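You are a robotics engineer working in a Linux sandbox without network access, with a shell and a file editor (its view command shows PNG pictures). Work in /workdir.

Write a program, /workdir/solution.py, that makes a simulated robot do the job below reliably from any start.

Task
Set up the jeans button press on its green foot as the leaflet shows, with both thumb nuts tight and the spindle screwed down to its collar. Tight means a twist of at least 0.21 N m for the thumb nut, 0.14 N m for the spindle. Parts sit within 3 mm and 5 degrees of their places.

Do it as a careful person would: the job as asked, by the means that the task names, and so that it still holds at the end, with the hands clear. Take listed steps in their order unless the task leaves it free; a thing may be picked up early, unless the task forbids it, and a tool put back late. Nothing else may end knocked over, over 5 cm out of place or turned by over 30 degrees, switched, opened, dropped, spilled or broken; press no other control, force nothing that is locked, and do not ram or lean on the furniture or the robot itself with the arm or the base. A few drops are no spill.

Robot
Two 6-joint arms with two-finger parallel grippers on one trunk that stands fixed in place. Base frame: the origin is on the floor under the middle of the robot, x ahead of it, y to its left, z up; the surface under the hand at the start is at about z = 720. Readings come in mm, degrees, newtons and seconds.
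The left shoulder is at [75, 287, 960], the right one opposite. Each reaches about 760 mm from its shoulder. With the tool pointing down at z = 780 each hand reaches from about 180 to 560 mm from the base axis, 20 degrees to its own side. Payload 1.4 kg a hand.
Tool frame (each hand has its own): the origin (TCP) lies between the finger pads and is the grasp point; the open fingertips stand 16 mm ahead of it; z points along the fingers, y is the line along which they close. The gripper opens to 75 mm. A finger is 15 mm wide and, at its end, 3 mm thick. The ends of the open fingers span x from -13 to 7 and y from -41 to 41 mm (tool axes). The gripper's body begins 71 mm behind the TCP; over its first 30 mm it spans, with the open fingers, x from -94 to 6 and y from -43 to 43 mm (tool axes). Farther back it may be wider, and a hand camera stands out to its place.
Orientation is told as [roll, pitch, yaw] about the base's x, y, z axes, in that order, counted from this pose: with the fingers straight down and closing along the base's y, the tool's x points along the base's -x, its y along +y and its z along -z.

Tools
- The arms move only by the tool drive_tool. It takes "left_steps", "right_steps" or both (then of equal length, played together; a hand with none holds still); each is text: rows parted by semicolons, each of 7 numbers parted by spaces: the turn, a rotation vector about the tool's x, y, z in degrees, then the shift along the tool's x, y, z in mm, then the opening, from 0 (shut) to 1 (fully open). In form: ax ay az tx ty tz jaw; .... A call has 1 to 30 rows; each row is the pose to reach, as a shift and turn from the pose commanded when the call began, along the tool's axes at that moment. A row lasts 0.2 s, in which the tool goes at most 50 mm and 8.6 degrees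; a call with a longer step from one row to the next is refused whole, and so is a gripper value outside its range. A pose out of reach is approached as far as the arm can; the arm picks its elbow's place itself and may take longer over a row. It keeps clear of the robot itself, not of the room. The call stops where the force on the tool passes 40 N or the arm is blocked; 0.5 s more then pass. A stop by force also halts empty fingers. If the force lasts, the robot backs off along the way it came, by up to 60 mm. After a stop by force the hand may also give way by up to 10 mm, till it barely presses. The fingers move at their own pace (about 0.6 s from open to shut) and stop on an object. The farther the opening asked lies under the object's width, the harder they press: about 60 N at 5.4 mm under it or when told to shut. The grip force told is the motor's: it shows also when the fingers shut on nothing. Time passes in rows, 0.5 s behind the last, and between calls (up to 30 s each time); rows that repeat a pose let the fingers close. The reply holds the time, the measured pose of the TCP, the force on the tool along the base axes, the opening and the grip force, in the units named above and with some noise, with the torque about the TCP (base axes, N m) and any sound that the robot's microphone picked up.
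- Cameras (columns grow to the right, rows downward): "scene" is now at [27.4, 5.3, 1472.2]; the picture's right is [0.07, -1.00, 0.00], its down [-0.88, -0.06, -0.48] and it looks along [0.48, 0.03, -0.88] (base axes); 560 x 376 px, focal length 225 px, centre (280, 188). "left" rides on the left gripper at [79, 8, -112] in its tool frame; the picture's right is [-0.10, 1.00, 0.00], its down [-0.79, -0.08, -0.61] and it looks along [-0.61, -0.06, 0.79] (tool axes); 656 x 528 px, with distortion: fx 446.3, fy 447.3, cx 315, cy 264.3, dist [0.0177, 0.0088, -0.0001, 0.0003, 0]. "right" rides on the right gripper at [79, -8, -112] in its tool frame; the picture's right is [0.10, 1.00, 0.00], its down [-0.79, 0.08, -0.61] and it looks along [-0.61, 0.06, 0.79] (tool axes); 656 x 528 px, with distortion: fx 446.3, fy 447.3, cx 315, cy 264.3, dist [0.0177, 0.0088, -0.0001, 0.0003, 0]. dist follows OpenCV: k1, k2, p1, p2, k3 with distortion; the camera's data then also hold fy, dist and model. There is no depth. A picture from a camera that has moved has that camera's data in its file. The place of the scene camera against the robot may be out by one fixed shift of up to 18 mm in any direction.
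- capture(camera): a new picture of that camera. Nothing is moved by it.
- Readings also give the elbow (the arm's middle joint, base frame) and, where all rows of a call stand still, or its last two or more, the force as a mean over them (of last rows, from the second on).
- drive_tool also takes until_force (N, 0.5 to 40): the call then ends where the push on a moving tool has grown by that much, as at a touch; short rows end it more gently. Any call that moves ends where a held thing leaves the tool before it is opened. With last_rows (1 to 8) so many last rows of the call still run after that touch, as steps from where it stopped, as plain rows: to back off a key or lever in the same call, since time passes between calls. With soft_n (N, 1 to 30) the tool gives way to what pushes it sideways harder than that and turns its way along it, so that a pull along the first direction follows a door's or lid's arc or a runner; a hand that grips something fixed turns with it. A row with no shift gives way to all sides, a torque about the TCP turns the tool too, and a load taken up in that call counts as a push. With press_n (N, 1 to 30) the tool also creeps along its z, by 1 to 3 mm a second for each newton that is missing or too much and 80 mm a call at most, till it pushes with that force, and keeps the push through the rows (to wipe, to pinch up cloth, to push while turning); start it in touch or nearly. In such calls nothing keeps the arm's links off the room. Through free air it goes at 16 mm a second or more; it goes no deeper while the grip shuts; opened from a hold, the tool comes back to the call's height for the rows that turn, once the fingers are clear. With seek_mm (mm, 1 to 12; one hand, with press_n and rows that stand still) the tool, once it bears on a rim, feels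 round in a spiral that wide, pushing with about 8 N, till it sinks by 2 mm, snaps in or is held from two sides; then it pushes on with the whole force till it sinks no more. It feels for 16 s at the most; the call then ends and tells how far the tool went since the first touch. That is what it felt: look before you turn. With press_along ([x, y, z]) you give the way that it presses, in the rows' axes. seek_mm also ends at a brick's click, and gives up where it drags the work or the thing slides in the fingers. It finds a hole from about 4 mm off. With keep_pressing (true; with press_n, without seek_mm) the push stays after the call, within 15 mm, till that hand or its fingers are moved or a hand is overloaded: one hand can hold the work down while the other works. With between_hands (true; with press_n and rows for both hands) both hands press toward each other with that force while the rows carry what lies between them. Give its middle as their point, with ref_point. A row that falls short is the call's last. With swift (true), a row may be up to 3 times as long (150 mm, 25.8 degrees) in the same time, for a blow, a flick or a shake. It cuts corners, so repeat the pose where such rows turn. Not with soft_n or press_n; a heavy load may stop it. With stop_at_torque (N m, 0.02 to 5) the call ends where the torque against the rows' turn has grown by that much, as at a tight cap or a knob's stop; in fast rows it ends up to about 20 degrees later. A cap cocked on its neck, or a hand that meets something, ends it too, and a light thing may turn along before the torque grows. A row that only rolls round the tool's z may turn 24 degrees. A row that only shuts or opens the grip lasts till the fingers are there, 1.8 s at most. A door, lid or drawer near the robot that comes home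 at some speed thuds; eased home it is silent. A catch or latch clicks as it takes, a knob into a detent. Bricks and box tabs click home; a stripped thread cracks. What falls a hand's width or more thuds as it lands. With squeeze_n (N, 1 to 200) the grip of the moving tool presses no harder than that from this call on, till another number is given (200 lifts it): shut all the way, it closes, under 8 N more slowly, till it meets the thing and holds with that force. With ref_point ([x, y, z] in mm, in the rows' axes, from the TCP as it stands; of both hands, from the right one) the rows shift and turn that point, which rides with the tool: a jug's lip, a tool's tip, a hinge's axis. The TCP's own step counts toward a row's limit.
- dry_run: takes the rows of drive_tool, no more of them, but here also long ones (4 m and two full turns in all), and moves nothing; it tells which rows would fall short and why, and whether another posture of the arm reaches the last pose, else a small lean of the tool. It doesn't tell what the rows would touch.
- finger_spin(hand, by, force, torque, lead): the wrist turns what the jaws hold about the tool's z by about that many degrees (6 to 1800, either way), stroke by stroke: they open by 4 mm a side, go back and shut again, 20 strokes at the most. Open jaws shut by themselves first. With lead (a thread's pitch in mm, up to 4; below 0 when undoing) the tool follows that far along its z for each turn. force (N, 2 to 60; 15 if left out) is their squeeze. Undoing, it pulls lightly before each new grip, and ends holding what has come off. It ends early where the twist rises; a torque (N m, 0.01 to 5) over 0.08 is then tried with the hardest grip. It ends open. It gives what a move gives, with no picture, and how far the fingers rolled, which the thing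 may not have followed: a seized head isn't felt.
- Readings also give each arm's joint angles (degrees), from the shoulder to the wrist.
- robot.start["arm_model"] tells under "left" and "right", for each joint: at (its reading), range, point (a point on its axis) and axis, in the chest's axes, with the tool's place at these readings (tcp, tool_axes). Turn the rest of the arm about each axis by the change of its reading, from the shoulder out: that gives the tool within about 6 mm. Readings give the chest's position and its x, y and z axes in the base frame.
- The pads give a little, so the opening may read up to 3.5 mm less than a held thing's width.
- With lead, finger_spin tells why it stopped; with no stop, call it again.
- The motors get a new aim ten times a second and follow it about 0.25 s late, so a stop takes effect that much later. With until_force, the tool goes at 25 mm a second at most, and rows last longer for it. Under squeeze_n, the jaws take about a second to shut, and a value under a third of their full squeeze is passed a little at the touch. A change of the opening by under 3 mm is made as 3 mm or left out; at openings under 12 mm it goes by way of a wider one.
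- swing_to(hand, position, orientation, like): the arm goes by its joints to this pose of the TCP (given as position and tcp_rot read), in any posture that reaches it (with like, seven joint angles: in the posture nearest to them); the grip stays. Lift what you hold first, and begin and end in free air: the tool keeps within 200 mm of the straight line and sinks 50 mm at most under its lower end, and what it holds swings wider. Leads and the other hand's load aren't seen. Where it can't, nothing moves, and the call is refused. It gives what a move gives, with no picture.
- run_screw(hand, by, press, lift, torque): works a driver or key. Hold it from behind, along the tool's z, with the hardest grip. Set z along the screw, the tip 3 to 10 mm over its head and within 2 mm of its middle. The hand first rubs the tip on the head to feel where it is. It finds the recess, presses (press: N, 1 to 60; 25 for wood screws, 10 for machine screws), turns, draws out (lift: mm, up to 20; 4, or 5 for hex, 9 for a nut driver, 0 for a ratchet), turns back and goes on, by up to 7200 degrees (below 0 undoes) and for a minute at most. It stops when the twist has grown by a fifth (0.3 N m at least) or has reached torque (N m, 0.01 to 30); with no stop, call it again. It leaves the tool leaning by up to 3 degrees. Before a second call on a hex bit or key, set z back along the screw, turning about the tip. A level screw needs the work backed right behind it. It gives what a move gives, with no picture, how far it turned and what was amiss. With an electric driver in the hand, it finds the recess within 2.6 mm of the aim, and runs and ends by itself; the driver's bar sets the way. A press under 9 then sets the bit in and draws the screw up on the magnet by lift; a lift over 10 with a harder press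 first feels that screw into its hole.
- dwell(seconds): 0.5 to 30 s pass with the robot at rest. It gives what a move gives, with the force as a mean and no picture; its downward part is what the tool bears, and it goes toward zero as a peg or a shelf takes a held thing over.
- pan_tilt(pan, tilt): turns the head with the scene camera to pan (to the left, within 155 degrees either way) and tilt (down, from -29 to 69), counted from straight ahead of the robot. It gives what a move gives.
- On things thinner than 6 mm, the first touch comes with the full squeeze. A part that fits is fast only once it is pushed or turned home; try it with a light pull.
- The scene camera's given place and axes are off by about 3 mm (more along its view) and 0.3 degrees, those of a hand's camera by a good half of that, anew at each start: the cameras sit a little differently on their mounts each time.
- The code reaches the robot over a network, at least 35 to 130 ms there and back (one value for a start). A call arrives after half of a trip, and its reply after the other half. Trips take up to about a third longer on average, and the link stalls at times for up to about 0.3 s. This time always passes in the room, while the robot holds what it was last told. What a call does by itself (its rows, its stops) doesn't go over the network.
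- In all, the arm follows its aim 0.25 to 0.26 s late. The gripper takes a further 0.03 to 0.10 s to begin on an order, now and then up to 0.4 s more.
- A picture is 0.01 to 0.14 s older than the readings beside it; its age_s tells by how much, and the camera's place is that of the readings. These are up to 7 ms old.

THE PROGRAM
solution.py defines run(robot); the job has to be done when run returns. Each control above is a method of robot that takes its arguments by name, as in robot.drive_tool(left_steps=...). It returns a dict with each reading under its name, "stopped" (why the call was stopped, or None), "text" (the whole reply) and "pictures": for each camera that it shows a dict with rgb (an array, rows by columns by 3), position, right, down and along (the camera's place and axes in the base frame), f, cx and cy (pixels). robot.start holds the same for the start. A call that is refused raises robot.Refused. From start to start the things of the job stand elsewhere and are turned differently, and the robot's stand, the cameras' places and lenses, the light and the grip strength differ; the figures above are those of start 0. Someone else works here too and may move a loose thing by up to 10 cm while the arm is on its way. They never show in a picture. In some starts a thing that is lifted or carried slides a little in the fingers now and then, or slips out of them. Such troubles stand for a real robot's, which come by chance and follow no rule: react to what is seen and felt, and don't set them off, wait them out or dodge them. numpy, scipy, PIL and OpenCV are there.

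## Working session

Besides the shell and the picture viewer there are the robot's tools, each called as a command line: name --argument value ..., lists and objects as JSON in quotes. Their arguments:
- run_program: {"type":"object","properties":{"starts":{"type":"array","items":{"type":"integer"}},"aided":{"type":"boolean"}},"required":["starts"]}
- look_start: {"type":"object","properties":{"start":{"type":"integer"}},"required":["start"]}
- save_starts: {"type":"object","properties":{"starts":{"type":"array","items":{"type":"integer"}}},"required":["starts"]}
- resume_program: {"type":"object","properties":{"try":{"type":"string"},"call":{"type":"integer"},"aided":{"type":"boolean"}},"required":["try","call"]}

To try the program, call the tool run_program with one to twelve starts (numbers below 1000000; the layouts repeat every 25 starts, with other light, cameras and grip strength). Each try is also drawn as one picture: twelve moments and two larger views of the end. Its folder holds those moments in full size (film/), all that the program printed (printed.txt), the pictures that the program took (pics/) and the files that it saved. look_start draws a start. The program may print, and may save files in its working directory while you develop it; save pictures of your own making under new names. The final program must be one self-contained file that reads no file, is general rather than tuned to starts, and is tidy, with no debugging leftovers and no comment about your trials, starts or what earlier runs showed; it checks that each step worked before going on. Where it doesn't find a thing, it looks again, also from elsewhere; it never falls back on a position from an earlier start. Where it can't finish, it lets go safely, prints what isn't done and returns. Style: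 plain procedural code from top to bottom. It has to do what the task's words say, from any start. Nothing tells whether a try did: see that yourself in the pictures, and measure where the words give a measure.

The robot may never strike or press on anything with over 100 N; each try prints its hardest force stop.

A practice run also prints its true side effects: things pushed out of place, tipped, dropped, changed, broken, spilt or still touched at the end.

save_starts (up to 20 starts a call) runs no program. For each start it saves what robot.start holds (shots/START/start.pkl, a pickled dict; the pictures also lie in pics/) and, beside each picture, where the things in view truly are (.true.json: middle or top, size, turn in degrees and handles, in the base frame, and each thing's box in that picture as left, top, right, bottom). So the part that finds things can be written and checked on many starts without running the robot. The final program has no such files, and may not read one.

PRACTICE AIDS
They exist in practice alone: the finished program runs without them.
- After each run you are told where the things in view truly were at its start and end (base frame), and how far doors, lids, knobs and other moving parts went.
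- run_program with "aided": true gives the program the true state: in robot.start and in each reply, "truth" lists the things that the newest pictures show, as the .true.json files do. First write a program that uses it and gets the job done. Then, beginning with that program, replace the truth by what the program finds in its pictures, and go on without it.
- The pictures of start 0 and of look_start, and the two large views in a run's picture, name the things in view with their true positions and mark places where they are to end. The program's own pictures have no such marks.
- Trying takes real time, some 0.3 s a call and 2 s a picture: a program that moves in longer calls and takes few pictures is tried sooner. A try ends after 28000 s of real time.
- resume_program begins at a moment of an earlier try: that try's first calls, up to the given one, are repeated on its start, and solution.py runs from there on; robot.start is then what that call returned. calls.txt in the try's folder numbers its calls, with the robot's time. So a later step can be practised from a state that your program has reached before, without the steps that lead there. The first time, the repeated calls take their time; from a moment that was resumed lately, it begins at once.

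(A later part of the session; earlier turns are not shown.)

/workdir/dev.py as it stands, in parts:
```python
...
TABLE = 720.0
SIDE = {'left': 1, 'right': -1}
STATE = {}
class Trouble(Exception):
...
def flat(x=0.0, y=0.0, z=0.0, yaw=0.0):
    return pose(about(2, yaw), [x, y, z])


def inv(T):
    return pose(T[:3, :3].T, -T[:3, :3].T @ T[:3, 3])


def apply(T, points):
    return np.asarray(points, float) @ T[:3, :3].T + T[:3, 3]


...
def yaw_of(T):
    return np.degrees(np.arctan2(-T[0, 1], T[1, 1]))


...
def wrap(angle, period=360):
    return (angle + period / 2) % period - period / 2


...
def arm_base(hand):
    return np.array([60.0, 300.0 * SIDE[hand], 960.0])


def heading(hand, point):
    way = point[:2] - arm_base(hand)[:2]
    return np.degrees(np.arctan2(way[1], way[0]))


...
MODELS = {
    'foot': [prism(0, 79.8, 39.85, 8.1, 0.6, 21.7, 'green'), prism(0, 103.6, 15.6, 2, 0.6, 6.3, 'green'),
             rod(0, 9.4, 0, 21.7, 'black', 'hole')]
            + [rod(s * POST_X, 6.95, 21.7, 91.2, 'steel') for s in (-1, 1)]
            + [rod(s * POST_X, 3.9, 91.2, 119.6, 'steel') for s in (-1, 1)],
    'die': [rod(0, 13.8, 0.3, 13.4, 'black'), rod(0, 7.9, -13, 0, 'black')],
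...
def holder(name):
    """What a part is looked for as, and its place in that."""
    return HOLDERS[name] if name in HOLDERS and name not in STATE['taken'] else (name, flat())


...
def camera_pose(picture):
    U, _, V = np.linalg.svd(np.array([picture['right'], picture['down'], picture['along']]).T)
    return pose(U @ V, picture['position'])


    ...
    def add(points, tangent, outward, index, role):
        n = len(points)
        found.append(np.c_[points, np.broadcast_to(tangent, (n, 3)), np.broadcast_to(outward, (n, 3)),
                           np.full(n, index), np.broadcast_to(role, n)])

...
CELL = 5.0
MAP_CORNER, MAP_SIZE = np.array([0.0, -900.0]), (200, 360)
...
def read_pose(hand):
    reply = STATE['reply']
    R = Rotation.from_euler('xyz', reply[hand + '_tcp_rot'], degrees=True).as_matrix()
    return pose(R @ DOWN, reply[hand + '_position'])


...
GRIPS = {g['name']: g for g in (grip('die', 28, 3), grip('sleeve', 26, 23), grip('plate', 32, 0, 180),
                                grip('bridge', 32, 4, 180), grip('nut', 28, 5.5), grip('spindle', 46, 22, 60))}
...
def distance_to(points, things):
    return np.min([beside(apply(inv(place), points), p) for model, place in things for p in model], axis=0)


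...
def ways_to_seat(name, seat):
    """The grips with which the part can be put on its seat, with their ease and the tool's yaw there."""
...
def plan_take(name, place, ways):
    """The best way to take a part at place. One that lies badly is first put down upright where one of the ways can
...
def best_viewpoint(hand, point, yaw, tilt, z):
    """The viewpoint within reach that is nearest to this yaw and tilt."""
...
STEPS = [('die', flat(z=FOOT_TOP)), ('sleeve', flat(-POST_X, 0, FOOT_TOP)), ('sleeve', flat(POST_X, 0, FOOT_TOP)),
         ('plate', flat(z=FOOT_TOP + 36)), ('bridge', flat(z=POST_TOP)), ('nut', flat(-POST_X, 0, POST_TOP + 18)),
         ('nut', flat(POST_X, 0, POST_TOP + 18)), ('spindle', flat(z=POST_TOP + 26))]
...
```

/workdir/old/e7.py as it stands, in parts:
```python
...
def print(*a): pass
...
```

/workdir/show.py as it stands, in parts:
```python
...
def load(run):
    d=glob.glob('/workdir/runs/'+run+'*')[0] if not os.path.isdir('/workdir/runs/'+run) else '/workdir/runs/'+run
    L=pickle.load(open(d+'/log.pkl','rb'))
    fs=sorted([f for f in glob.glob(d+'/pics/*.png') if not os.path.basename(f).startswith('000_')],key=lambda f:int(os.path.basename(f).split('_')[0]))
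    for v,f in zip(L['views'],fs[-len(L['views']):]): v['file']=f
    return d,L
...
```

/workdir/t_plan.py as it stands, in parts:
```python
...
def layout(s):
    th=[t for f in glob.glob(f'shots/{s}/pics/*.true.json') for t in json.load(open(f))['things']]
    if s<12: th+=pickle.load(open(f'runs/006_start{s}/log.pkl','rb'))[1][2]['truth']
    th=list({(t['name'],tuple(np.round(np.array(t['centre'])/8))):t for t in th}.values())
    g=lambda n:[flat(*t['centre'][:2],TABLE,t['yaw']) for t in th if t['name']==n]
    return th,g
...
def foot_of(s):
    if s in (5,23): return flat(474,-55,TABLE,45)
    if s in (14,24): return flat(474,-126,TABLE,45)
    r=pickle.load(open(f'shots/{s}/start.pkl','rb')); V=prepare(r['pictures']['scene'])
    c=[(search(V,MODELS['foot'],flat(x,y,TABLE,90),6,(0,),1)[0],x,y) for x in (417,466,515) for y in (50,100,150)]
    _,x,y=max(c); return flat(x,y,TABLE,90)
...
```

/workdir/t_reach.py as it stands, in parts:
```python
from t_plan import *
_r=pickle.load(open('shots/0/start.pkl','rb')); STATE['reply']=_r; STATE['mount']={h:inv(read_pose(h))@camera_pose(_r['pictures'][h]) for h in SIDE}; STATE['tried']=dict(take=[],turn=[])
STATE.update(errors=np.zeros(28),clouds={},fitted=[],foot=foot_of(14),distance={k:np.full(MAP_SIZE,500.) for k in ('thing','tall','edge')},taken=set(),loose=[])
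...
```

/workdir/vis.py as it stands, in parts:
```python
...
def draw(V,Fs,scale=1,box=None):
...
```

```bash
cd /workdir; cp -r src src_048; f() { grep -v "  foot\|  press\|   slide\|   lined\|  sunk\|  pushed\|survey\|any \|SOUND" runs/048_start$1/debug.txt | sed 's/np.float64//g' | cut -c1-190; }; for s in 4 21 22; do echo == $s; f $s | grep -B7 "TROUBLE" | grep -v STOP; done
```

```text
== 4
[66 108]   set down, lowest 723.05 lean 80.48
[69 112] UPSET DONE die [90]
[79 134]   best 2.96 [341.5 -54.3 732.7] lean 88.6 low 718.8 TRUE [([348.0, -54.0, 734.0], 126.0, 90), ([452.0, -88.0, 738.0], -81.0, 0)]
[79 134] plan {'name': 'die', 'hand': 'left', 'tilt': 65, 'ease': 0.01, 'yaw': -142.24} [28, 3, 0, 0.0, 0.0, 5.0] [344.4 -53.  750.5] [ 5.2 -6.5 -5.5]
[84 149]   near 0.87 [(0.79, 123), (0.77, 120)] [351.6 -55.  734.8] [ 6.7  1.1 -0.7  1.4  0.3  0. ]
[87 153]   near 0.93 [(0.61, 83), (0.61, 83)] [352.3 -55.  738.4] [ 0.4  3.6 -0.5  0.3  0.5  0. ]
[92 162]     down 3 [-2.6  6.  -3.3] 1.14
[92 162] TROUBLE die the fingers did not get round it [([348.0, -54.0, 734.0], 126.0, 90), ([452.0, -88.0, 738.0], -81.0, 0)]
--
[129 234] plan {'name': 'die', 'hand': 'left', 'tilt': 20, 'ease': 0.78, 'seat_yaw': 362.34, 'yaw': 310.01} [28, 3, 0, 0.0, 0.0, 5.0]
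[134 247]   near 0.87 [(0.53, 57), (0.51, 55)] [356.2 -62.7 732.2] [ 4.1  0.4 -0.8  0.  -0.  -0. ]
[137 251]   near 0.93 [(0.79, 92), (0.79, 92)] [355.3 -65.1 735.7] [-0.9 -2.4  3.5 -0.  -0.   0. ]
[142 259]     down 3 [-0.4  0.2 -0.8] 0.28
[143 260]   gripped 26.7 54.3 [ 0.4  0.1  0.5  0.1  0.1 -0.3]
[146 263]   in hand die 0.87 67 [-0.5  0.3  0.8 -1.3 -0.4 -0. ] y -0.3
[147 265] TROUBLE die the left hand was stopped: stopped in row 5 (left hand): the held thing left the tool; the commanded pose is now the measured one [([352.0, -64.0, 765.0], -35.0, 0), ([
--
[221 391]   in hand die 0.62 43 [-0.   0.   0.1 -0.  -0.   0. ] y -0.2
[229 401]   in hand die 0.79 52 [-0.1  0.1  0.5 -0.1 -0.2  0. ] y -0.2
[234 406]   seen die 0.89 88 [-0.4  0.5  1.5 -0.8 -0.  -0. ] TRUE [([467.0, 149.0, 742.0], 55.0, 0)]
[234 406] FITTED die 2
[236 410] UPSET sleeve 90 ('left', 45)
[240 420]   near 0.9 [(0.92, 137), (0.92, 137)] [598.  129.3 720.3] [-6.9  3.2  0.3 -0.  -0.1 -0. ]
[243 425]   near 0.05 [(0.0, 0), (0.0, 0)] [587.5 140.  720.3] [-10.4  10.8   0.    0.    0.   -0. ]
[243 425] TROUBLE sleeve it is not where it was seen [([548.0, 68.0, 738.0], 56.0, 0), ([416.0, 252.0, 738.0], 68.0, 0)]
== 21
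[175 286] plan {'name': 'sleeve', 'hand': 'left', 'tilt': -90, 'ease': 0.01, 'yaw': 321.55} [26, 23, 0, 0.0, 0.0, 5.0] [281.8  10.7 745.1] [ -0.1   0.1 -10. ]
[178 295]   near 0.93 [(0.83, 123), (0.83, 123)] [306.   -9.  731.8] [-0.1 -1.  -0.3 -0.3  0.1 -0. ]
[181 298]   near 0.93 [(0.77, 115), (0.77, 115)] [306.   -7.5 731.9] [-1.2  0.1  0.9 -0.4  0.3 -0. ]
[186 307]     down 3 [ 0.6 -0.1  0.4] 0.71
[187 309]   gripped 25.4 13.0 [-0.3  0.3  1.9  0.6  0.1  0.4]
[190 311]   in hand sleeve 0.81 68 [-0.   0.2  1.   0.1 -0.3  0. ] y 0.0
[191 314] TROUBLE sleeve the left hand was stopped: stopped in row 5 (left hand): the held thing left the tool; the commanded pose is now the measured one [([296.0, 6.0, 756.0], 55.0, 89), (
--
[764 1233] plan {'name': 'spindle', 'hand': 'right', 'tilt': 35, 'ease': 0.63, 'seat_yaw': 408.68, 'yaw': -57.32} [46, 22, 60, 0.0, 0.0, 5.0]
[768 1247]   near 0.71 [(0.39, 105), (0.71, 195)] [293.5 -71.4 735.4] [ 1.5 -2.9 -0.9 -0.5 -0.   0. ]
[771 1251]   near 0.95 [(0.75, 181), (0.77, 186)] [291.9 -72.  734.9] [-1.7 -0.4 -0.5  0.5  0.2 -1.4]
[773 1255]     down 0 [ 0.9  0.3 -0.2] 0.16
[774 1256]   gripped 48.7 52.8 [ 0.   0.7 -0.   0.1  0.2 -0.4]
[777 1259]   in hand spindle 0.72 158 [ 1.8 -0.3 -0.1  0.1  0.8  0.4] y 1.2
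[778 1261] TROUBLE spindle the right hand was stopped: stopped in row 5 (right hand): the held thing left the tool; the commanded pose is now the measured one [([296.0, -62.0, 801.0], -146.0
== 22
[732 1156] FITTED nut 0
[734 1160] UPSET spindle 107 ('right', -45)
[738 1167]   near 0.86 [(0.79, 238), (0.78, 237)] [ 414.8 -172.4  717.3] [ 6.1 -7.6 -2.7 -0.2 -0.1 -2.4]
[738 1167]   near 0.9 [(0.77, 72), (0.77, 72)] [ 390.4 -203.8  766.5] [-0.1  0.3  0.1 -0.   0.  -0. ]
[741 1172]   near 0.85 [(0.87, 130), (0.87, 130)] [ 414.5 -172.1  723. ] [ 0.  -0.5  5.8 -0.1 -0.1 -0. ]
[741 1172]   near 0.85 [(0.76, 67), (0.76, 67)] [ 389.8 -203.2  772.7] [-0.1 -0.1  0.5  0.  -0.   0. ]
[746 1180]     down 3 [-0.7 -1.3 10.7] 0.46
[746 1180] TROUBLE spindle the fingers did not get round it [([401.0, -196.0, 765.0], -127.0, 0)]
```

```bash
cd /workdir; f() { grep -v "  foot\|  press\|   slide\|   lined\|  sunk\|  pushed\|survey\|any \|SOUND" runs/048_start$1/debug.txt | sed 's/np.float64//g' | cut -c1-190; }; for s in 3 14; do echo == $s; f $s | grep -B4 "TROUBLE" | grep -v STOP; done; for s in 4 21 22 3 14 12; do f $s | grep "best" | awk -v s=$s '{printf "%s:%s/%d ", s,$4,$(NF>0?0:0)}' | cut -c1-400; echo; done
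```

```text
== 3
[146 259]   best 2.5 [380.5  17.6 725.6] lean 176.6 low 718.21 TRUE [([385.0, 24.0, 733.0], -98.0, 68), ([549.0, -214.0, 738.0], -77.0, 0)]
[146 259] plan {'name': 'die', 'hand': 'left', 'tilt': -130, 'ease': 0.0, 'yaw': 269.76} [28, 3, 0, 0.0, 0.0, 5.0] [375.   -6.  741.2] [ 3.9  4.1 -8.2]
[149 270]   near 0.91 [(0.42, 64), (0.42, 64)] [379.2  13.5 734.1] [-0.9  4.1  0.   4.2  6.2  0.1]
[152 275]   near 0.9 [(0.24, 36), (0.22, 34)] [376.4  23.5 735.2] [ -2.7 -10.   -0.8  -2.2  -0.5  -0.1]
[152 275] TROUBLE die it is not where it was seen [([385.0, 24.0, 733.0], -98.0, 68), ([549.0, -214.0, 738.0], -77.0, 0)]
[161 293]   best 2.43 [382.3  22.9 733.4] lean 88.96 low 719.54 TRUE [([385.0, 24.0, 733.0], -98.0, 68), ([549.0, -214.0, 738.0], -77.0, 0)]
[161 293] plan {'name': 'die', 'hand': 'left', 'tilt': 65, 'ease': 0.0, 'yaw': 66.62} [28, 3, 0, 0.0, 0.0, 5.0] [373.5   6.1 750.5] [ 6.1 -5.7 -5.6]
[165 306]   near 0.87 [(0.42, 64), (0.29, 44)] [376.2  10.9 733.8] [ 0.9  0.1 -6.6 -0.1 -1.8  0. ]
[168 310]   near 0.89 [(0.32, 43), (0.27, 41)] [379.3  12.3 733.2] [-2.2 -0.7  2.6  1.1  3.3 -0.1]
[168 310] TROUBLE die it is not where it was seen [([385.0, 24.0, 733.0], -98.0, 68), ([549.0, -214.0, 738.0], -77.0, 0)]
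== 14
[593 920]   in hand nut 0.74 55 [-0.3 -0.4  0.6  0.4 -0.3 -0. ] y 0.5
[596 923] FITTED nut 0
[598 928] UPSET nut 90 ('left', 45)
[602 939]   near 0.7 [(0.34, 41), (0.35, 42)] [384.2   1.1 719.8] [-0.9 -1.1 -0.2 -0.   0.  -0. ]
[602 939] TROUBLE nut it is not where it was seen [([387.0, -8.0, 734.0], 134.0, 90), ([435.0, -155.0, 845.0], 74.0, 0)]
[604 942] plan {'name': 'nut', 'hand': 'right', 'tilt': 20, 'ease': 0.91, 'seat_yaw': 97.32, 'yaw': 40.0} [28, 5.5, 0, 0.0, 0.0, 5.0]
[608 949]   near 0.8 [(0.39, 46), (0.39, 46)] [383.2   3.6 720.7] [-2.3  1.5  0.7 -0.   0.  -0. ]
[608 949] TROUBLE nut it is not where it was seen [([387.0, -8.0, 734.0], 134.0, 90), ([435.0, -155.0, 845.0], 74.0, 0)]
4:2.96/0 4:3.26/0 4:2.27/0 4:2.92/0 4:3.27/0 4:3.24/0 4:3.31/0 4:2.84/0 4:3.18/0 4:2.85/0 4:3.2/0 4:3.24/0 

21:2.96/0 21:2.75/0 21:3.43/0 21:3.34/0 21:3.26/0 21:3.43/0 21:3.31/0 21:3.2/0 21:2.91/0 21:3.02/0 21:2.91/0 21:3.17/0 21:3.15/0 21:3.14/0 21:3.27/0 

22:2.91/0 22:3.1/0 22:3.19/0 22:3.27/0 22:3.24/0 22:3.31/0 22:2.64/0 22:3.01/0 22:2.76/0 22:3.14/0 

3:2.95/0 3:3.15/0 3:2.5/0 3:2.43/0 3:2.56/0 3:3.19/0 3:3.17/0 3:3.2/0 3:3.27/0 3:3.35/0 3:2.79/0 3:3.22/0 3:2.8/0 3:3.21/0 3:2.91/0 

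14:2.85/0 14:3.12/0 14:3.2/0 14:3.31/0 14:3.31/0 14:3.29/0 14:2.85/0 14:2.82/0 14:2.36/0 14:1.46/0 14:2.75/0 14:3.11/0 14:2.73/0 

12:2.9/0 12:3.24/0 12:3.12/0 12:3.34/0 12:3.17/0 12:3.3/0 12:2.84/0 12:3.22/0 12:2.89/0 12:3.25/0 12:3.14/0 
```

```bash
cd /workdir; cat t_plan.py | head -30; cat > t_lay.py <<'E'
from t_plan import *
for s in range(25):
    th,g=layout(s); F=foot_of(s); y=yaw_of(F); 
    F=F@flat(yaw=-90 if wrap(y-90,180)==wrap(y-90,360) or True else 90)
    if F[0,0]<0: F=F@flat(yaw=180)
    out='%2d foot %s %3.0f'%(s,F[:2,3].round(),yaw_of(F))
    for n in ('cup die','spindle','punch plate','bridge','spring sleeve','thumb nut'):
        for T in g(n):
            L=inv(F)@T; h=min(SIDE,key=lambda h:np.hypot(*(T[:3,3]-arm_base(h))[:2]))
            out+=' %s(%d,%d%s|%d)'%(n.split()[-1][:2],L[0,3],L[1,3],',%d'%wrap(yaw_of(L),180) if n in('punch plate','bridge','spindle') else '',np.hypot(*(T[:3,3]-arm_base(h))[:2]))
    print(out)
E
python3 t_lay.py
```

```text
from dev import *
import sys,glob,json
def layout(s):
    th=[t for f in glob.glob(f'shots/{s}/pics/*.true.json') for t in json.load(open(f))['things']]
    if s<12: th+=pickle.load(open(f'runs/006_start{s}/log.pkl','rb'))[1][2]['truth']
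    th=list({(t['name'],tuple(np.round(np.array(t['centre'])/8))):t for t in th}.values())
    g=lambda n:[flat(*t['centre'][:2],TABLE,t['yaw']) for t in th if t['name']==n]
    return th,g
FEET={}
def foot_of(s):
    if s in (5,23): return flat(474,-55,TABLE,45)
    if s in (14,24): return flat(474,-126,TABLE,45)
    r=pickle.load(open(f'shots/{s}/start.pkl','rb')); V=prepare(r['pictures']['scene'])
    c=[(search(V,MODELS['foot'],flat(x,y,TABLE,90),6,(0,),1)[0],x,y) for x in (417,466,515) for y in (50,100,150)]
    _,x,y=max(c); return flat(x,y,TABLE,90)
STEPS=[('die',flat(z=FOOT_TOP),18),('sleeve',flat(-POST_X,0,FOOT_TOP),103),('sleeve',flat(POST_X,0,FOOT_TOP),103),('plate',flat(z=58),67),('bridge',flat(z=92),33),('nut',flat(-POST_X,0,110),15),('nut',flat(POST_X,0,110),15),('spindle',flat(z=118),50)]
def setup(s):
    STATE.update(errors=np.zeros(28),clouds={},fitted=[],foot=foot_of(s),distance={k:np.full(MAP_SIZE,500.) for k in ('thing','tall','edge')})
    th,g=layout(s)
    B=(g('die block')+[flat(-900,0,0)])[0]; sp=g('spindle')
    if sp and apply(inv(B),sp[0][:3,3])[0]<0: B=B@flat(yaw=180)
    STATE['loose']=[(1,'bridge',T) for T in g('bridge')]+[(1,'sleeve',T) for T in g('spring sleeve')]+[(1,'nut',T) for T in g('thumb nut')]+[(1,'full block',B)]+[(1,'plate on rest',T) for T in g('plate rest')]
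if __name__=='__main__':
  for s in range(25):
    setup(s); out='%2d %s '%(s,STATE['foot'][:2,3].round())
    for name,seat,rise in STEPS:
        seen_as,inside=holder(name)
        c=[x for x in STATE['loose'] if x[1]==seen_as or 'block' in x[1] and 'block' in seen_as]
        ps=[(plan_grip(name,x[2]@inside,foot_place()@seat,rise),x) for x in c]
        ps=sorted(ps,key=lambda p:-(p[0] or {'ease':0})['ease'])
 0 foot [417.  50.]  -0 di(20,-148|427) sp(9,-233,83|384) pl(14,292,-79|373) br(-160,-40,-72|350) sl(124,99|504) sl(-21,166|346) nu(-42,-316|316) nu(-118,-303|243)
 1 foot [466. 100.]  -0 di(100,-202|543) sp(76,-284,74|495) pl(83,228,-84|489) br(-123,93,-79|302) sl(186,236|593) sl(-92,-40|395) nu(-87,-148|406) nu(95,52|522)
 2 foot [417.  50.]  -0 di(79,-131|487) sp(51,-211,71|431) pl(38,187,-74|399) br(141,26,-12|546) sl(-154,58|279) sl(45,296|404) nu(-64,-153|353) nu(-77,-231|304)
 3 foot [515.  50.]  -0 di(26,-219|498) sp(44,-303,-78|501) pl(60,199,-82|517) br(-69,229,-40|386) sl(-83,123|393) sl(168,232|623) nu(111,15|612) nu(-65,37|444)
 4 foot [466. 150.]  -0 di(-19,-195|463) sp(-6,-279,-81|435) pl(63,151,68|469) br(-121,-85,79|369) sl(137,-34|573) sl(-50,102|359) nu(148,-199|608) nu(-119,-327|312)
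 5 foot [474. -55.] -45 di(158,-63|488) sp(150,-147,85|417) pl(31,229,89|636) br(127,84,-35|603) sl(-138,-134|332) sl(-108,174|486) nu(-89,41|461) nu(-132,-48|410)
 6 foot [515.  50.]  -0 di(4,-246|470) sp(21,-329,-78|476) pl(175,210,-89|631) br(-52,352,-80|415) sl(-92,232|363) sl(-105,-28|446) nu(-103,99|383) nu(134,-29|651)
 7 foot [417.  50.]  -0 di(125,-104|541) sp(94,-183,69|480) pl(31,199,-70|391) br(-121,268,-66|236) sl(74,307|434) sl(110,117|485) nu(-5,-342|352) nu(100,7|517)
 8 foot [417.  50.]  -0 di(-14,-194|376) sp(-54,-269,61|313) pl(72,251,60|429) br(95,62,73|489) sl(-65,278|293) sl(154,-41|588) nu(-101,62|317) nu(135,-146|532)
 9 foot [515.  50.]  -0 di(-63,-235|408) sp(-26,-311,-64|430) pl(30,235,-78|485) br(-88,234,-79|367) sl(-128,126|349) sl(-85,38|426) nu(145,10|646) nu(-113,-154|394)
10 foot [515.  50.]  -0 di(-38,-179|450) sp(2,-254,-62|466) pl(148,183,-73|606) br(-109,155,-76|358) sl(-75,-44|480) sl(7,217|463) nu(98,-132|594) nu(45,-342|500)
11 foot [515. 100.]  -0 di(102,-148|611) sp(85,-231,78|565) pl(-7,197,-82|448) br(-16,366,-38|469) sl(-132,177|323) sl(-109,241|348) nu(-88,-107|469) nu(-124,-226|373)
12 foot [417. 100.]  -0 di(115,-105|556) sp(165,-174,-54|568) pl(0,286,-57|367) br(-82,111,60|289) sl(49,156|408) sl(-75,-60|383) nu(130,17|520) nu(-8,-330|355)
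13 foot [515.  50.]  -0 di(4,-214|478) sp(39,-291,-66|497) pl(22,222,87|477) br(-120,84,-56|373) sl(138,172|598) nu(149,19|646) nu(-168,-225|313)
14 foot [ 474. -126.] -45 di(103,-150|381) sp(139,-228,-64|361) pl(12,190,77|632) br(-103,189,-73|523) sl(137,145|639) sl(-178,314|515) nu(-171,-4|410) nu(-84,-19|404)
15 foot [417.  50.]  -0 di(180,-82|600) sp(163,-165,79|551) pl(1,246,70|358) br(161,160,81|525) sl(80,-49|529) sl(-75,-118|365) nu(-16,-253|354) nu(-157,27|299)
16 foot [466.  50.]  -0 di(36,-219|461) sp(-10,-291,57|400) pl(115,229,-66|521) br(-59,250,79|347) sl(168,61|604) sl(-121,-70|399) nu(123,-27|597) nu(-163,-207|281)
17 foot [417.  50.]  -0 di(140,-177|526) sp(99,-252,61|466) pl(146,117,65|520) br(-63,322,-18|302) sl(-57,117|328) sl(-161,101|246) nu(-154,27|301) nu(110,-64|547)
18 foot [515. 100.]  -0 di(82,-194|575) sp(52,-274,69|522) pl(107,162,-77|563) br(-31,235,87|425) sl(-155,263|306) sl(-86,-60|451) nu(-143,73|336) nu(-170,-9|353)
19 foot [466. 100.]  -0 di(-67,-135|430) sp(-51,-219,-79|398) pl(165,172,-89|571) br(-38,292,46|379) sl(-97,110|321) sl(-147,249|263) nu(98,-33|555) nu(64,-220|503)
20 foot [515.  50.]  -0 di(136,-174|616) sp(169,-253,-68|631) pl(153,226,-55|608) br(-86,207,17|371) sl(-87,68|410) sl(-154,279|302) nu(-65,-100|463) nu(3,-153|498)
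21 foot [417. 100.]  -0 di(84,-178|493) sp(105,-260,-76|482) pl(-4,247,-58|356) br(130,97,-18|497) sl(99,-43|516) sl(12,-173|433) nu(-95,-216|320) nu(189,-97|621)
22 foot [417.  50.]  -0 di(36,-180|428) sp(-16,-247,52|356) pl(-10,175,60|355) br(134,-20,66|560) sl(122,155|488) sl(-90,-34|389) nu(30,-331|387) nu(-149,-7|330)
23 foot [474. -55.] -45 di(105,-154|383) sp(120,-238,-79|331) pl(96,212,80|688) br(-55,252,40|569) sl(-175,60|382) sl(-74,130|499) nu(127,45|567) nu(-86,-69|398)
24 foot [ 474. -126.] -45 di(79,-224|313) sp(82,-310,-88|273) pl(145,247,53|734) br(-175,142,67|439) sl(38,360|723) sl(74,137|604) nu(-102,-53|368) nu(91,-64|437)
```

```bash
cd /workdir; cat > t_syn.py <<'E'
from dev import *
import sys,time,io,contextlib
_r=pickle.load(open('shots/0/start.pkl','rb')); STATE['reply']=_r; STATE['mount']={h:inv(read_pose(h))@camera_pose(_r['pictures'][h]) for h in SIDE}
FEET=[flat(x,y,TABLE) for x in (417,467,517) for y in (50,50,50,100,100,150)]+[flat(472,-47,TABLE,-45),flat(472,-118,TABLE,-45)]*2
def far(T): return min(np.hypot(*(T[:3,3]-arm_base(h))[:2]) for h in SIDE)
def make(seed):
    rng=np.random.default_rng(seed); F=FEET[rng.integers(len(FEET))]
    things=[(MODELS['foot'],F@flat(yaw=90))]; loose=[]
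    def put(name,draw,pts,gap):
        for _ in range(3000):
            T=F@draw()
            P=apply(T,pts); L=apply(inv(F),P)
            if far(T)<738 and distance_to(P,things).min()>gap and L[:,0].max()<215 and L[:,0].min()>-205: 
                things.append((MODELS[name],T)); loose.append((1,name,T)); return
    U=rng.uniform; bar=lambda h:[(x,0,0) for x in np.linspace(-h,h,9)]
    put('block',lambda:flat(U(-60,175),U(-290,-120),0,-90+U(-40,40)),bar(70),55)
    put('rest',lambda:flat(U(-10,175),U(115,295),0,90+U(-38,38)),bar(60),50)
    put('bridge',lambda:flat(U(-180,185),U(-100,370),0,U(0,360)),bar(55),42)
    for _ in range(2): put('sleeve',lambda:flat(U(-180,188),U(-175,362)),[(0,0,0)],48)
    for _ in range(2): put('nut',lambda:flat(U(-175,190),U(-345,100)),[(0,0,0)],48)
    g=np.c_[np.indices(MAP_SIZE).reshape(2,-1).T*CELL+MAP_CORNER,np.zeros(np.prod(MAP_SIZE))]; L=apply(inv(F),g).reshape(*MAP_SIZE,3)
    tall=(L[...,0]>238)|(L[...,1]>440); thing=tall|((L[...,1]<-400)&(np.abs(L[...,0])<100)); edge=thing|(L[...,0]<-220)
    d={k:cv2.distanceTransform(np.uint8(~m),cv2.DIST_L2,5)*CELL for k,m in dict(thing=thing,tall=tall,edge=edge).items()}
    STATE.update(errors=np.zeros(28),clouds=STATE.get('clouds',{}),fitted=[],foot=F@flat(yaw=90),distance=d,taken=set(),load={h:0 for h in SIDE},loose=loose,tried=dict(take=[],turn=[]))
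    return F
def check(seed):
    F=make(seed); out=''
    for name,seat in STEPS:
        seen_as,inside=holder(name); c=[x for x in STATE['loose'] if x[1]==seen_as]
        ways=ways_to_seat(name,seat)
        ps=[(plan_take(name,x[2]@inside,ways),x) for x in c]
        p,x=max(ps,key=lambda p:(p[0] or {'ease':0})['ease'])
        P=x[2]@inside; h=min(SIDE,key=lambda h:np.hypot(*(P[:3,3]-arm_base(h))[:2]))
        what='%s(%d,%d d%d a%d)'%(name,P[0,3],P[1,3],far(P),wrap(yaw_of(P)-heading(h,P[:3,3]),180))
        if not p: out+=' NONE '+what+('' if ways else ' no ways')
        elif best_viewpoint(p['hand'],apply(x[2],[0,0,15]),p['yaw'],5,890) is None: out+=' NOVIEW '+what
        elif p['ease']<0.03 and 'down' not in p or p['ease']<0.0005: out+=' low %.4f '%p['ease']+what
        elif 'down' in p and p['how'] is not GRIPS[name]: out+=' [%s %d,%d,%d]'%(name,p['how']['tip'],p['how']['shift'],p['how']['roll'])
        if name not in('die','plate'): STATE['loose']=[y for y in STATE['loose'] if y is not x or name=='spindle']
        STATE['fitted'].append((name,seat)); STATE['taken'].add(name)
    print(seed,F[:2,3].round(),out,flush=True) if out else print(seed,'ok',flush=True)
if __name__=='__main__':
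    for seed in (range(*map(int,sys.argv[1].split(':'))) if ':' in sys.argv[1] else map(int,sys.argv[1:])): check(seed)
E
export OMP_NUM_THREADS=1 OPENBLAS_NUM_THREADS=1; (timeout 560 python3 t_syn.py 0:100 > v/s1.txt 2>&1 &); timeout 560 python3 t_syn.py 100:200 > v/s2.txt 2>&1; cat v/s1.txt v/s2.txt | wc -l; cat v/s1.txt v/s2.txt | grep -v ok
```

```text
198
0 [472. -47.]  NONE plate(710,15 d710 a-78)
2 [472. -47.]  NONE nut(191,-191 d170 a-84)
4 [517. 100.]  NONE nut(691,-89 d666 a-18)
5 [517.  50.]  [bridge 19,0,0]
13 [ 472. -118.]  [bridge 19,0,0] low 0.0246 nut(210,-297 d150 a-45)
15 [472. -47.]  NONE bridge(756,88 d727 a-8) NONE nut(168,-206 d143 a-85)
17 [517. 100.]  [bridge 19,0,0]
18 [ 472. -118.]  [plate 1,0,-24]
22 [517. 100.]  [bridge 19,0,0]
25 [467. 150.]  [bridge 19,0,0]
29 [472. -47.]  NONE plate(727,16 d725 a-75) [bridge 19,0,0] NONE nut(165,-200 d144 a-88)
32 [ 472. -118.]  [bridge 19,0,0] NONE nut(166,-258 d114 a-66)
33 [ 472. -118.]  [bridge 19,0,0]
39 [ 472. -118.]  NONE plate(722,-4 d725 a-5)
43 [467. 150.]  [bridge 19,0,0]
45 [472. -47.]  NONE plate(735,66 d714 a81)
50 [517. 150.]  [bridge 19,0,0]
52 [ 472. -118.]  [bridge 19,0,0]
53 [517. 100.]  [bridge 19,0,0]
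55 [ 472. -118.]  NONE nut(207,-147 d211 a89)
60 [417. 100.]  [bridge 19,0,0]
61 [467. 100.]  [bridge 19,0,0]
66 [472. -47.]  low 0.0036 plate(716,87 d689 a32) [bridge 19,0,0]
73 [472. -47.]  NONE nut(155,-123 d200 a73)
80 [ 472. -118.]  NONE nut(176,-207 d148 a-83) NONE spindle(207,-311 d148 a56)
81 [417.  50.]  [bridge 19,0,0]
84 [517.  50.]  [bridge 19,0,0]
86 [ 472. -118.]  [plate 0,57,0]
89 [472. -47.]  NONE plate(731,85 d705 a83)
90 [517.  50.]  NONE nut(702,-169 d655 a-11)
91 [517. 100.]  [plate 1,0,-24] [bridge 19,0,0]
96 [472. -47.]  NONE nut(144,-172 d153 a78)
106 [517.  50.]  [bridge 19,0,0]
107 [417.  50.]  [bridge 19,0,0]
109 [517.  50.]  [bridge 19,0,0]
122 [472. -47.]  NONE plate(718,-1 d722 a41) NONE nut(156,-167 d164 a81)
128 [517. 100.]  NONE nut(694,-5 d699 a-24)
136 [ 472. -118.]  NONE plate(720,-74 d697 a60)
143 [472. -47.]  NONE plate(751,61 d731 a55)
146 [ 472. -118.]  [bridge 19,0,0]
152 [517. 100.]  [bridge 19,0,0]
156 [ 472. -118.]  [plate 1,0,-24] NONE spindle(197,-277 d139 a1)
157 [417.  50.]  [bridge 19,0,0]
159 [ 472. -118.]  NONE plate(724,-110 d691 a67)
161 [ 472. -118.]  [bridge 19,0,0]
162 [467. 150.]  [bridge 19,0,0]
169 [ 472. -118.]  [bridge 19,0,0]
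170 [517. 150.]  NONE spindle(706,-25 d702 a-75)
178 [517.  50.]  [bridge 19,0,0]
183 [ 472. -118.]  NONE plate(742,-35 d731 a51) [bridge 19,0,0]
187 [517.  50.]  [bridge 19,0,0]
192 [472. -47.]  NONE nut(179,-175 d172 a88)
194 [472. -47.]  [plate 1,0,-24] [bridge 19,0,0]
197 [472. -47.]  NONE plate(700,111 d667 a-81)
```

```bash
cd /workdir; ls; wc -l src/*; cat build.py
```

```text
build.py
cal.py
dev.py
e1.py
e2.py
e3.py
e4.py
e5.py
e6.py
e7.py
e8.py
e9.py
footfits.pkl
geo.py
geo2.py
geo3.py
kin.py
lib0.py
old
parts.py
pics
runs
shots
show.py
solution.py
src
src_039
src_041
src_042
src_044
src_046
src_047
src_048
st.py
start0
sub.py
t_any.py
t_any2.py
t_any3.py
t_b.py
t_body.py
t_body2.py
t_die.py
t_die2.py
t_down.py
t_drop.py
t_far.py
t_lay.py
t_map.py
t_map2.py
t_meet.py
t_off.py
t_plan.py
t_plan2.py
t_reach.py
t_scene.py
t_syn.py
t_turn.py
t_wide.py
tq.py
tr.py
tr2.py
v
vis.py
x1.py
x10.py
x11.py
x12.py
x15.py
x16.py
x17.py
x18.py
x3.py
x4.py
x5.py
x6.py
x7.py
x8.py
x9.py
zoom.py
   157 src/a_base.py
    99 src/b_models.py
   305 src/c_vision.py
    81 src/d_survey.py
    90 src/e_calib.py
   191 src/f_motion.py
   324 src/g_plan.py
   217 src/h_find.py
   185 src/i_take.py
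   235 src/j_put.py
   131 src/k_screw.py
   105 src/l_run.py
    49 src/z_debug.py
  2169 total
import glob,sys,re,pickle,zlib,base64
def source(final=False,extra=(),saved=''):
    fs=sorted(glob.glob('/workdir/src/[a-y]_*.py')); t=''.join(open(f).read() for f in fs)
    if final: t=''.join(l for l in t.splitlines(True) if not l.rstrip().endswith('#D'))
    else: t+=open('/workdir/src/z_debug.py').read()+saved+''.join(open(e).read() for e in extra)
    return t
if __name__=='__main__':
    final='final' in sys.argv; saved=''
    for a in sys.argv[1:]:
        if a.startswith('at='):
            run,call=a[3:].split(':'); d=(glob.glob('/workdir/runs/'+run)+sorted(glob.glob('/workdir/runs/'+run+'*')))[0]; L=pickle.load(open(d+'/log.pkl','rb'))
            S=L.get('snaps',{}).get(int(call)); S=pickle.loads(S) if S else L['state']
            S['distance']={k:m.clip(0,255).astype('uint8') for k,m in (L['state'].get('distance') or dict(zip(('thing','tall','edge'),L['state']['surroundings']+L['state']['surroundings'][:1]))).items()}
            saved='\nSAVED=(%s,%r)\n'%(call,base64.b64encode(zlib.compress(pickle.dumps(S))))
    t=source(final,[a for a in sys.argv[1:] if a.endswith('.py')],saved)
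    open('/workdir/solution.py','w').write(t); open('/workdir/dev.py','w').write(source()); compile(t,'s','exec'); print(len(t.splitlines()),'lines')
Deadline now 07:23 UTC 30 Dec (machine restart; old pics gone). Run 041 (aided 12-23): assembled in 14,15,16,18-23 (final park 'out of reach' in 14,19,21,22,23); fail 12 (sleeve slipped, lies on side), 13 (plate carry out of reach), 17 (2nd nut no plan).
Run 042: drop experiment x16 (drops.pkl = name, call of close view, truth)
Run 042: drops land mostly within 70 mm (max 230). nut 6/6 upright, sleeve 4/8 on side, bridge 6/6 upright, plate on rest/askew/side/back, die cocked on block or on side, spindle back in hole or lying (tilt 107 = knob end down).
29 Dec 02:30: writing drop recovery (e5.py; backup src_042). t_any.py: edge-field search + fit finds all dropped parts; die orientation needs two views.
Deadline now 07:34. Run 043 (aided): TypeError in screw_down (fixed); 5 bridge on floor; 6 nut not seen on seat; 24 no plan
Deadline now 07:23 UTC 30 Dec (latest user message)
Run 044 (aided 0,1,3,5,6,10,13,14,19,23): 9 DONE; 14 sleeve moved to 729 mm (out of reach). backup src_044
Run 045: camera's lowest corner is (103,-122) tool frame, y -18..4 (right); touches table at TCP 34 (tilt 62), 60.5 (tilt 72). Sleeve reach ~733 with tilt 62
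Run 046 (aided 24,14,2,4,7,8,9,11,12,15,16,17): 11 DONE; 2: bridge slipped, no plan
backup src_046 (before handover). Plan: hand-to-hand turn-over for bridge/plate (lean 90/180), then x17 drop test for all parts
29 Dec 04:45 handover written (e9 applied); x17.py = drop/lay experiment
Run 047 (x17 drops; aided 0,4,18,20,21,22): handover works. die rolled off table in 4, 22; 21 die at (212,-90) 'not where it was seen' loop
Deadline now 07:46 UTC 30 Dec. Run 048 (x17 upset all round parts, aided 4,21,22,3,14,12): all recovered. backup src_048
```

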